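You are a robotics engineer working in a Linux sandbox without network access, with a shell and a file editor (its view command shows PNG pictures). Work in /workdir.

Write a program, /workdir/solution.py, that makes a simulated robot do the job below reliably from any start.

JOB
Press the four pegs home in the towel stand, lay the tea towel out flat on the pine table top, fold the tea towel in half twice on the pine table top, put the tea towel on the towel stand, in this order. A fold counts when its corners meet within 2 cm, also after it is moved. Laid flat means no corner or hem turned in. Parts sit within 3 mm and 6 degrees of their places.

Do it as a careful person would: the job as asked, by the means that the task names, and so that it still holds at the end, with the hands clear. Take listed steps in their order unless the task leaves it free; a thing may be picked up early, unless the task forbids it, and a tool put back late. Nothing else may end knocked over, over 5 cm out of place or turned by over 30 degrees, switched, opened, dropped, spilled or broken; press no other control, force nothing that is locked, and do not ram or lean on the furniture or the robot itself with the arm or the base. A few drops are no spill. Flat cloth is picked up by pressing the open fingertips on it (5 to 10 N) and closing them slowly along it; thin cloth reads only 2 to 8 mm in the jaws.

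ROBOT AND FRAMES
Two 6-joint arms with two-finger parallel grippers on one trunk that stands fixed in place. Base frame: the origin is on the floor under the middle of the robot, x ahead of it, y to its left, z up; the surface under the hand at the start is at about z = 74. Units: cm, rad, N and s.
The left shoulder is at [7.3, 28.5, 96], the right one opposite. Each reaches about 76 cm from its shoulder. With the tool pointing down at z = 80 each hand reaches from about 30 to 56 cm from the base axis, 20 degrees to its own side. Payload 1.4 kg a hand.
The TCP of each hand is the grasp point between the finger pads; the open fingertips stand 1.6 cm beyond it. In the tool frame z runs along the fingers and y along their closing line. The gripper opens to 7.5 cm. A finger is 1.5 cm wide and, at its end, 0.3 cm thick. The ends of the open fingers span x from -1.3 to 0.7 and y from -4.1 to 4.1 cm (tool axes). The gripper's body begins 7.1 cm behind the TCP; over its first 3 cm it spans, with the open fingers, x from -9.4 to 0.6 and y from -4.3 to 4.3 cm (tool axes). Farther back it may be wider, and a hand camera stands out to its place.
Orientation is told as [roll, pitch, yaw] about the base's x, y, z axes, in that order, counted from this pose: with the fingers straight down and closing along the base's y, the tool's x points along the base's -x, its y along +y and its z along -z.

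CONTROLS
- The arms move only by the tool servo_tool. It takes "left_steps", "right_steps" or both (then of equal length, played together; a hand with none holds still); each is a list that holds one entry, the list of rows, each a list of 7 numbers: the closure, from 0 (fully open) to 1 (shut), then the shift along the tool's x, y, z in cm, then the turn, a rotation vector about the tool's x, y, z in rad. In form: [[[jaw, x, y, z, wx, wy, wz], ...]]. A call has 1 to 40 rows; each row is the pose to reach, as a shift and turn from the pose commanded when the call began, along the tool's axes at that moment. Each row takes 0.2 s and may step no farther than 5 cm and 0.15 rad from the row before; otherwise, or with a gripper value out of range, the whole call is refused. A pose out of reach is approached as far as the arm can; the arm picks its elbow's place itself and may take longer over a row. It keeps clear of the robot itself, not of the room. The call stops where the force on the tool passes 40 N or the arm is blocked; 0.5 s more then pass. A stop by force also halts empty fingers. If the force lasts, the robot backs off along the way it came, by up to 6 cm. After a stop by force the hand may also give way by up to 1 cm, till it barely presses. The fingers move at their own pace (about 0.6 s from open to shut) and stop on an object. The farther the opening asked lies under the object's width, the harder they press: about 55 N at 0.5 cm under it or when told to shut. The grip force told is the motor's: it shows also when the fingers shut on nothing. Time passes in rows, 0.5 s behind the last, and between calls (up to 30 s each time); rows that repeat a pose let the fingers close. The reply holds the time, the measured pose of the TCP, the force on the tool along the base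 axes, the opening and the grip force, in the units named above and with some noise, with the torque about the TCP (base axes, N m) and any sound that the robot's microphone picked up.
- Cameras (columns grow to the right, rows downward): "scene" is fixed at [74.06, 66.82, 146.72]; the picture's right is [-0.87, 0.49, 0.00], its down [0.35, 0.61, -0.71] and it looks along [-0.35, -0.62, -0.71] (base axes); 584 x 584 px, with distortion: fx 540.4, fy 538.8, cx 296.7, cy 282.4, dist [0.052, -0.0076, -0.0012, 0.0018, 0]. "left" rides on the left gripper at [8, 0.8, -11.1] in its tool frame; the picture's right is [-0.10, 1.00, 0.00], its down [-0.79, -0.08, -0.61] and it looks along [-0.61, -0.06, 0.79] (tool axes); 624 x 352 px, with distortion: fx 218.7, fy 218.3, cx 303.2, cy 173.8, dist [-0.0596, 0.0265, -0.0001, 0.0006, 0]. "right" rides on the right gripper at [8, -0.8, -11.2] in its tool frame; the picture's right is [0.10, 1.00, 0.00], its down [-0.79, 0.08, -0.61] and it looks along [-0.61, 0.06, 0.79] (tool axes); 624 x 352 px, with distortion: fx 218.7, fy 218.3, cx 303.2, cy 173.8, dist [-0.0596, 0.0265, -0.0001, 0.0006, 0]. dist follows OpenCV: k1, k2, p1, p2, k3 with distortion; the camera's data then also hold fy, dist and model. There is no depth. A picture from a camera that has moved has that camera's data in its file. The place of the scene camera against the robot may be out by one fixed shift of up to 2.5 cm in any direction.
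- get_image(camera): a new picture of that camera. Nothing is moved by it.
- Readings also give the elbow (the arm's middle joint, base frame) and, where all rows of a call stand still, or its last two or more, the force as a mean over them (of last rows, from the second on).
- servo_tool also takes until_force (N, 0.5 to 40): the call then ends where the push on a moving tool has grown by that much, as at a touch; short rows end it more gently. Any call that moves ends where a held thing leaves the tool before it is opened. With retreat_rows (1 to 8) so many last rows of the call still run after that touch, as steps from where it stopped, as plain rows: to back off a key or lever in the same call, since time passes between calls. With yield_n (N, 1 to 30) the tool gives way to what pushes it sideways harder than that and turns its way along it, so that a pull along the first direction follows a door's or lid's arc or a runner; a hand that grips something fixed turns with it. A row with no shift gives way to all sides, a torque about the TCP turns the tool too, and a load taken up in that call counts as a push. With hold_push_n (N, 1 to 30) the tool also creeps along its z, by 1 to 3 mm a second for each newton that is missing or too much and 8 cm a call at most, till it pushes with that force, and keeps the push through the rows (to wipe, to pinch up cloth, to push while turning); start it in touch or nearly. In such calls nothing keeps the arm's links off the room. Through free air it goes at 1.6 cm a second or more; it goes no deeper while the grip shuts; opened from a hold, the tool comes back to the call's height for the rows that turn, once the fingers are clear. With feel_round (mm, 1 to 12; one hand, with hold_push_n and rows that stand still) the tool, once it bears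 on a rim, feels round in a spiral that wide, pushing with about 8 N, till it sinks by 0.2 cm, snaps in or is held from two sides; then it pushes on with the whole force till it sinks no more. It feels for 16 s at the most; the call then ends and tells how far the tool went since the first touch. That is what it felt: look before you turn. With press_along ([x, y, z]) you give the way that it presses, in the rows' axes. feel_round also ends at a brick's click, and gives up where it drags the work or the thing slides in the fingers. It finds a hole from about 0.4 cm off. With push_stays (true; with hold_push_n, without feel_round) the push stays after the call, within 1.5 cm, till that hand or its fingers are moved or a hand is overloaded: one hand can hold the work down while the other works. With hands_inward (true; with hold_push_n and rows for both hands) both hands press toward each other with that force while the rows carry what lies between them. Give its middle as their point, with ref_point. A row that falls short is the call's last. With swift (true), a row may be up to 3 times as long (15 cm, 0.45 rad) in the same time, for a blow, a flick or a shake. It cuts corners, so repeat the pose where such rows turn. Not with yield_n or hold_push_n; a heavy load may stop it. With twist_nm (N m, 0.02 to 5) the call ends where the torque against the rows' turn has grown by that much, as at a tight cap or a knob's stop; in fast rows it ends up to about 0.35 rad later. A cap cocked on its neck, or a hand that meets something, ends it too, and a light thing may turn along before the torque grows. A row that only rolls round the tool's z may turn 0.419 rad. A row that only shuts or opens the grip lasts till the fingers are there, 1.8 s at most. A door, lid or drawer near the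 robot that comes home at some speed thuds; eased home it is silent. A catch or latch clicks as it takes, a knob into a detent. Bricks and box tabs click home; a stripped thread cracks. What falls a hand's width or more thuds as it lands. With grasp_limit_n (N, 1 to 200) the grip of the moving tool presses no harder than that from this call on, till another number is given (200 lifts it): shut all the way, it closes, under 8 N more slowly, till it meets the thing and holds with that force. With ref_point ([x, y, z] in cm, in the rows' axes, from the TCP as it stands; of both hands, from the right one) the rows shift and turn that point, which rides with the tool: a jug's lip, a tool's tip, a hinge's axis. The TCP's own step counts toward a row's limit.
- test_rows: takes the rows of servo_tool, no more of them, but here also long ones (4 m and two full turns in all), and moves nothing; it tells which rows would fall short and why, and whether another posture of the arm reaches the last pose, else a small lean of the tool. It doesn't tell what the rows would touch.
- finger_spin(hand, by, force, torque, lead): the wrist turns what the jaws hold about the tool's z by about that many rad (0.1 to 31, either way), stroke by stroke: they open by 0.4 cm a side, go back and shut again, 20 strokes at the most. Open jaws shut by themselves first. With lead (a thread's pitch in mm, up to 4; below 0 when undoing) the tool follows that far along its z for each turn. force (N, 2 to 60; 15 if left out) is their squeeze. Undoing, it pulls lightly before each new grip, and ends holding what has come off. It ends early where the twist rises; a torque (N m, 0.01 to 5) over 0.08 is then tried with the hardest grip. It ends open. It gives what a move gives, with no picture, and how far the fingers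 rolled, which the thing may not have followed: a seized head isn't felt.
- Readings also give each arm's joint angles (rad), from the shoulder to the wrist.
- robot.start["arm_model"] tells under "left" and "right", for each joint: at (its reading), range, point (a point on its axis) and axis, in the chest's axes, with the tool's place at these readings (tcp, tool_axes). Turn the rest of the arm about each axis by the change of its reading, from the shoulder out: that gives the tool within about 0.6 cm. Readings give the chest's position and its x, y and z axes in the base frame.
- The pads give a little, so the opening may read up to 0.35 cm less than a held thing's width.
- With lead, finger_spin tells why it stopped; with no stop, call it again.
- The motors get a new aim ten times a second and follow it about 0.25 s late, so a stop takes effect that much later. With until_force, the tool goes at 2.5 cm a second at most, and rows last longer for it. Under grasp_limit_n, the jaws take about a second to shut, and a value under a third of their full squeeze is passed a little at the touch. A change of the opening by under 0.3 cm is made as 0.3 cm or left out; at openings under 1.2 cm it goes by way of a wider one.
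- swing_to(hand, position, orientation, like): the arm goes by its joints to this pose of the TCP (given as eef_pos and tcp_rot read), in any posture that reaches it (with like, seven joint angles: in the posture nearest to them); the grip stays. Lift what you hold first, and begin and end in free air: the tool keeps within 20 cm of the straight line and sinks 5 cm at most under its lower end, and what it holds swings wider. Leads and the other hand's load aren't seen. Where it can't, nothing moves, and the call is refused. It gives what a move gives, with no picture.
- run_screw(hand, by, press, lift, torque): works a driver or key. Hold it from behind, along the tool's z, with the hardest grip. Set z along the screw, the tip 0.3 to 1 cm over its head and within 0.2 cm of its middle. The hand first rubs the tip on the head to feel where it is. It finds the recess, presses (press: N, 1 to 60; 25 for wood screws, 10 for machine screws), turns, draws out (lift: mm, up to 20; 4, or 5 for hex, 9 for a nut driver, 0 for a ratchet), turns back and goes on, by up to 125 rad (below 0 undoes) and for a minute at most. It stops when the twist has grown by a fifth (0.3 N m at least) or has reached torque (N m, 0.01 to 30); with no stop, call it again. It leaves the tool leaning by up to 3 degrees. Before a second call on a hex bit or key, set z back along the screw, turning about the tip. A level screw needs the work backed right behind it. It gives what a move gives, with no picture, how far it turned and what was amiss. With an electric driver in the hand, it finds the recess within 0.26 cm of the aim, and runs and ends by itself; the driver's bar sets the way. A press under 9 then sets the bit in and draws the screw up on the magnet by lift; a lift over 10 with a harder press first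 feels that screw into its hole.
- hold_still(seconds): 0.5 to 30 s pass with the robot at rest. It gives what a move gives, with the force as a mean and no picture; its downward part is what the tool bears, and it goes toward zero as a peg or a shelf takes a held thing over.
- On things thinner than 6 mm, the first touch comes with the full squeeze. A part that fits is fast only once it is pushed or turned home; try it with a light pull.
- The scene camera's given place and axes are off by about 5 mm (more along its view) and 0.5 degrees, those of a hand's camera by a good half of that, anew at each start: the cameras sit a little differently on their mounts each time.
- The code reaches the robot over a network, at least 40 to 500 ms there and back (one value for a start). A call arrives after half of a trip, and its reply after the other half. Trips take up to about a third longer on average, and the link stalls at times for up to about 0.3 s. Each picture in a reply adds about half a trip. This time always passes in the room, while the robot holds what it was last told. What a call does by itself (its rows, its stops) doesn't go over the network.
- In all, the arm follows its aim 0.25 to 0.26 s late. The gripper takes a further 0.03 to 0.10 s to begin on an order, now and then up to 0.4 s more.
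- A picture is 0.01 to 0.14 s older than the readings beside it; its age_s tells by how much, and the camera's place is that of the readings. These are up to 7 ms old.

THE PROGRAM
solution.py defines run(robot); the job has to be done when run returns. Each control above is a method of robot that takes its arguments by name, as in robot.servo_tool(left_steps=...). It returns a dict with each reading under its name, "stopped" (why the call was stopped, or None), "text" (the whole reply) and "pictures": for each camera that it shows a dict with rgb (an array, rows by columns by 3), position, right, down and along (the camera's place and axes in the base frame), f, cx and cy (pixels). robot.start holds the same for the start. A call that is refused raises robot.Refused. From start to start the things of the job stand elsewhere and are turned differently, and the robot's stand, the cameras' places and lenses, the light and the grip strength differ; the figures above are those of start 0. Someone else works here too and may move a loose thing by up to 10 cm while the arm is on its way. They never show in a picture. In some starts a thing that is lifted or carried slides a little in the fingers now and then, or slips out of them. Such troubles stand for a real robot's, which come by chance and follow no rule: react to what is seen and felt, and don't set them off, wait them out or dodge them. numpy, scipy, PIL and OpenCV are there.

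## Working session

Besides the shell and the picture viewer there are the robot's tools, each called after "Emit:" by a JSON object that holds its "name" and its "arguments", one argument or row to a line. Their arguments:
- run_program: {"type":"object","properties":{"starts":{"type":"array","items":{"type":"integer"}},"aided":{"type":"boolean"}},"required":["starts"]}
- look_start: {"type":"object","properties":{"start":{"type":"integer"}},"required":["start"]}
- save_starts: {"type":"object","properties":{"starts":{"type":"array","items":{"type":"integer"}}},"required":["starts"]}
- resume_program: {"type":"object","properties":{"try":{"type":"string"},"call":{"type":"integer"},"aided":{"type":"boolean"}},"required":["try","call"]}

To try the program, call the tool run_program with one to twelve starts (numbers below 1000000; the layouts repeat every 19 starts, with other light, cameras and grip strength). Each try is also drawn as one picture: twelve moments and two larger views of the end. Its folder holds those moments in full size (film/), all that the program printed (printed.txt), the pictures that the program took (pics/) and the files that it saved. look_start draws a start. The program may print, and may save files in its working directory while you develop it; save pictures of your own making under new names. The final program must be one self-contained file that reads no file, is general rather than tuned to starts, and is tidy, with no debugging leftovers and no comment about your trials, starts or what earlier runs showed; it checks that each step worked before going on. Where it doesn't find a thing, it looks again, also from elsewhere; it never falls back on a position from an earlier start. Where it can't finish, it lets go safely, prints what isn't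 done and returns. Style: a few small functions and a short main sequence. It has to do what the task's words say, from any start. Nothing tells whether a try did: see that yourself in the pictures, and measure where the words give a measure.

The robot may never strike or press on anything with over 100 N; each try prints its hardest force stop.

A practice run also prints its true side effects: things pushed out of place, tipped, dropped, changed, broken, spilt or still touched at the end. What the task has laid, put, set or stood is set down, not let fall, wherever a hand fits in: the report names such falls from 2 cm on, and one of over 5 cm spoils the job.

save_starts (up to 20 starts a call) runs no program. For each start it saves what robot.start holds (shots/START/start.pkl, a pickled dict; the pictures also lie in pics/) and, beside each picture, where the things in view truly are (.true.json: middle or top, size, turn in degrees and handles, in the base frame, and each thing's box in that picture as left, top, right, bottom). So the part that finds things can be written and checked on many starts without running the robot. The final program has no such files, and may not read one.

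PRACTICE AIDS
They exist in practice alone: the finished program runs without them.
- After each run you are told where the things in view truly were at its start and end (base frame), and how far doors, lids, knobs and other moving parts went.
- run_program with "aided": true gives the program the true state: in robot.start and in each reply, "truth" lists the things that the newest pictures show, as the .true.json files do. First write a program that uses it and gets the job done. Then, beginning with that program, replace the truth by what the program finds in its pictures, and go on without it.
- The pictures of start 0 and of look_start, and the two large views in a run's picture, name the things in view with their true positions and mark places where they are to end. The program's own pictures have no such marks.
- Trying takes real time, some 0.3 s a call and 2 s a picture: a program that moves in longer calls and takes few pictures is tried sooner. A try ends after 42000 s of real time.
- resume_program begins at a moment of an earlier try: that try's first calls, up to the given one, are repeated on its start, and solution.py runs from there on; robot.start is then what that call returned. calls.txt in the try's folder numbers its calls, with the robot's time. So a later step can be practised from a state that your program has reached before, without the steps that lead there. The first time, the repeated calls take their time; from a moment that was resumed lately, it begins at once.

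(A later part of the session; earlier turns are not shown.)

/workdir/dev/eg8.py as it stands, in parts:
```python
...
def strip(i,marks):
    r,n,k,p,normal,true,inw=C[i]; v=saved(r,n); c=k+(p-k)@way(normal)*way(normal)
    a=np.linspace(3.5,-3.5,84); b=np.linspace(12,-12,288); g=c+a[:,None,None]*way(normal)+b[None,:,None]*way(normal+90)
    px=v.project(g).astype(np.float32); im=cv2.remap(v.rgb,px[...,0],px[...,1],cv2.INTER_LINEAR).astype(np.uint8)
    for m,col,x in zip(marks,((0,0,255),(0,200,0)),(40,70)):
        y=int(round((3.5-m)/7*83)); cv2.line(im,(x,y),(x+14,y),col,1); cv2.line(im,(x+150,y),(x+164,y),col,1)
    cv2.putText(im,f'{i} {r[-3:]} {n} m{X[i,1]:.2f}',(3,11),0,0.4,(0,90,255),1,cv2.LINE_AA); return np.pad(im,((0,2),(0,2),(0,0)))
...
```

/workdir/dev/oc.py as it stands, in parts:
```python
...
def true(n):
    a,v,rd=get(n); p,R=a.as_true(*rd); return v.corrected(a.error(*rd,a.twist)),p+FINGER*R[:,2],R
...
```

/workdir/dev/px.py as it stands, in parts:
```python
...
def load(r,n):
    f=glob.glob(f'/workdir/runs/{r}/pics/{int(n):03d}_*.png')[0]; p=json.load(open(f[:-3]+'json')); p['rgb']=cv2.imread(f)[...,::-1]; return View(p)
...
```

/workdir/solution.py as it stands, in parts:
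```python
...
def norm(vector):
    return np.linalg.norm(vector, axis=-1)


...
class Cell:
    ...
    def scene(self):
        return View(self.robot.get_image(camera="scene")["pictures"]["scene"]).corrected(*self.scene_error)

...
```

View /workdir/view/a.png

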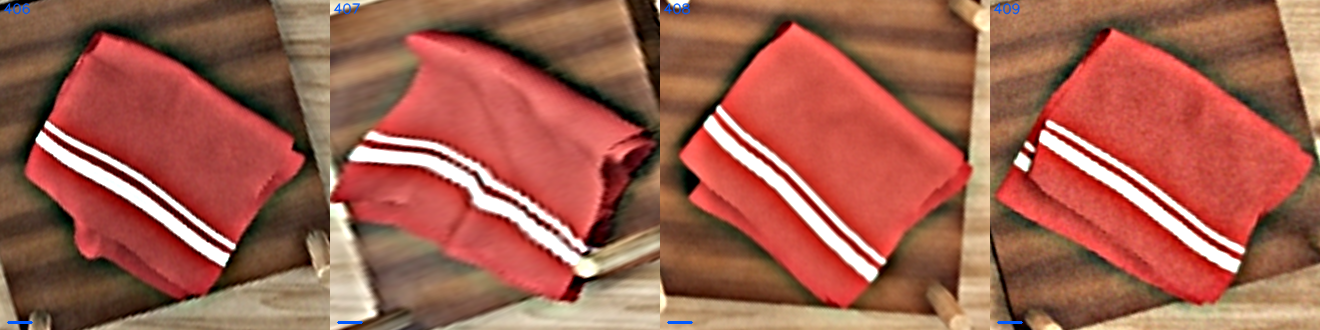

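```bash
cd /workdir; python3 - <<'E'
import json,glob,ast,numpy as np
for l in open('dev/ends.txt'):
    try: s,c=l.split(' ',1); s=int(s); c=np.array(ast.literal_eval(c.strip()))
    except Exception: continue
    if not 394<=s<=405: continue
    T=json.load(open(glob.glob(f'shots/{s%19}/**/*scene.true.json',recursive=True)[0])); T=T if isinstance(T,list) else T['things']
    t=[t for t in T if t['name']=='towel stand'][0]; a=np.radians(t['yaw']+90); R=np.array([[np.cos(a),-np.sin(a)],[np.sin(a),np.cos(a)]])
    print(s,'spread %.2f'%np.linalg.norm(c[:,None]-c,axis=2).max(),'outermost corner %.1f (board edge 14)'%np.abs((c[:,:2]-t['centre'][:2])@R).max())
E
cmp view/final_184.py runs/185_start405/solution.py && echo "184 == run 185 file"; cat runs/185_start*/printed.txt runs/189_start*/printed.txt | head
```

```text
394 spread 0.62 outermost corner 11.6 (board edge 14)
395 spread 3.97 outermost corner 9.2 (board edge 14)
396 spread 1.27 outermost corner 11.5 (board edge 14)
397 spread 1.40 outermost corner 11.9 (board edge 14)
398 spread 1.80 outermost corner 11.4 (board edge 14)
399 spread 0.62 outermost corner 12.0 (board edge 14)
400 spread 1.68 outermost corner 10.1 (board edge 14)
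401 spread 1.32 outermost corner 10.8 (board edge 14)
402 spread 1.46 outermost corner 11.2 (board edge 14)
403 spread 1.22 outermost corner 11.3 (board edge 14)
404 spread 1.71 outermost corner 12.1 (board edge 14)
405 spread 1.87 outermost corner 12.0 (board edge 14)
184 == run 185 file
```

```bash
cd /workdir; cp view/final_184.py solution.py; cmp solution.py runs/185_start405/solution.py && python3 -m py_compile solution.py && echo restored; grep -nE "truth|open\(|pickle|imwrite|[^.]log\(" solution.py; grep -nE "^(import|from) " solution.py; tail -32 solution.py
```

```text
restored
5:import contextlib
6:import copy
7:import itertools
8:import re
9:from functools import partial, reduce
11:import cv2
12:import numpy as np
13:from scipy.optimize import least_squares
14:from scipy.spatial.transform import Rotation
    if not holds_peg(arm):
        arm.grip(min(arm.jaw, 0.5))
    tip, turn = arm.tip(), arm.pose()[1]
    tip = tip - 4 * (tip[2] < TABLE - 0.5) * unit(at(turn[:, 2], 0))
    arm.move(tip_at(tip, turn), arm.placed(at(tip, max(tip[2], TABLE + 13)), turn), step=2)


def stand_back(cell):
    """Puts down what the hands hold and takes them out of the way, as far as that can be done."""
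    steps = [partial(put_towel_down, cell)]
    for step in (raise_hand, stand_peg, Arm.make_way, cell.park):
        steps += [partial(step, cell.right), partial(step, cell.left)]
    for step in steps:
        with contextlib.suppress(Trouble, cell.robot.Refused):
            step()


def run(robot):
    cell = Cell(robot)
    to_do = [("press the four pegs home", [calibrate, press_pegs]),
             ("lay the towel out flat", [find_room, lay_flat]),
             ("fold it in half", [fold_once]),
             ("fold it in half again", [fold_again]),
             ("put it on the stand", [put_on_stand])]
    try:
        while to_do:
            for step in to_do[0][1]:
                step(cell)
            to_do.pop(0)
    except (Trouble, robot.Refused) as trouble:
        stand_back(cell)
        print(f"Stopped because {trouble}. Not done: {'; '.join(name for name, _ in to_do)}.")
```

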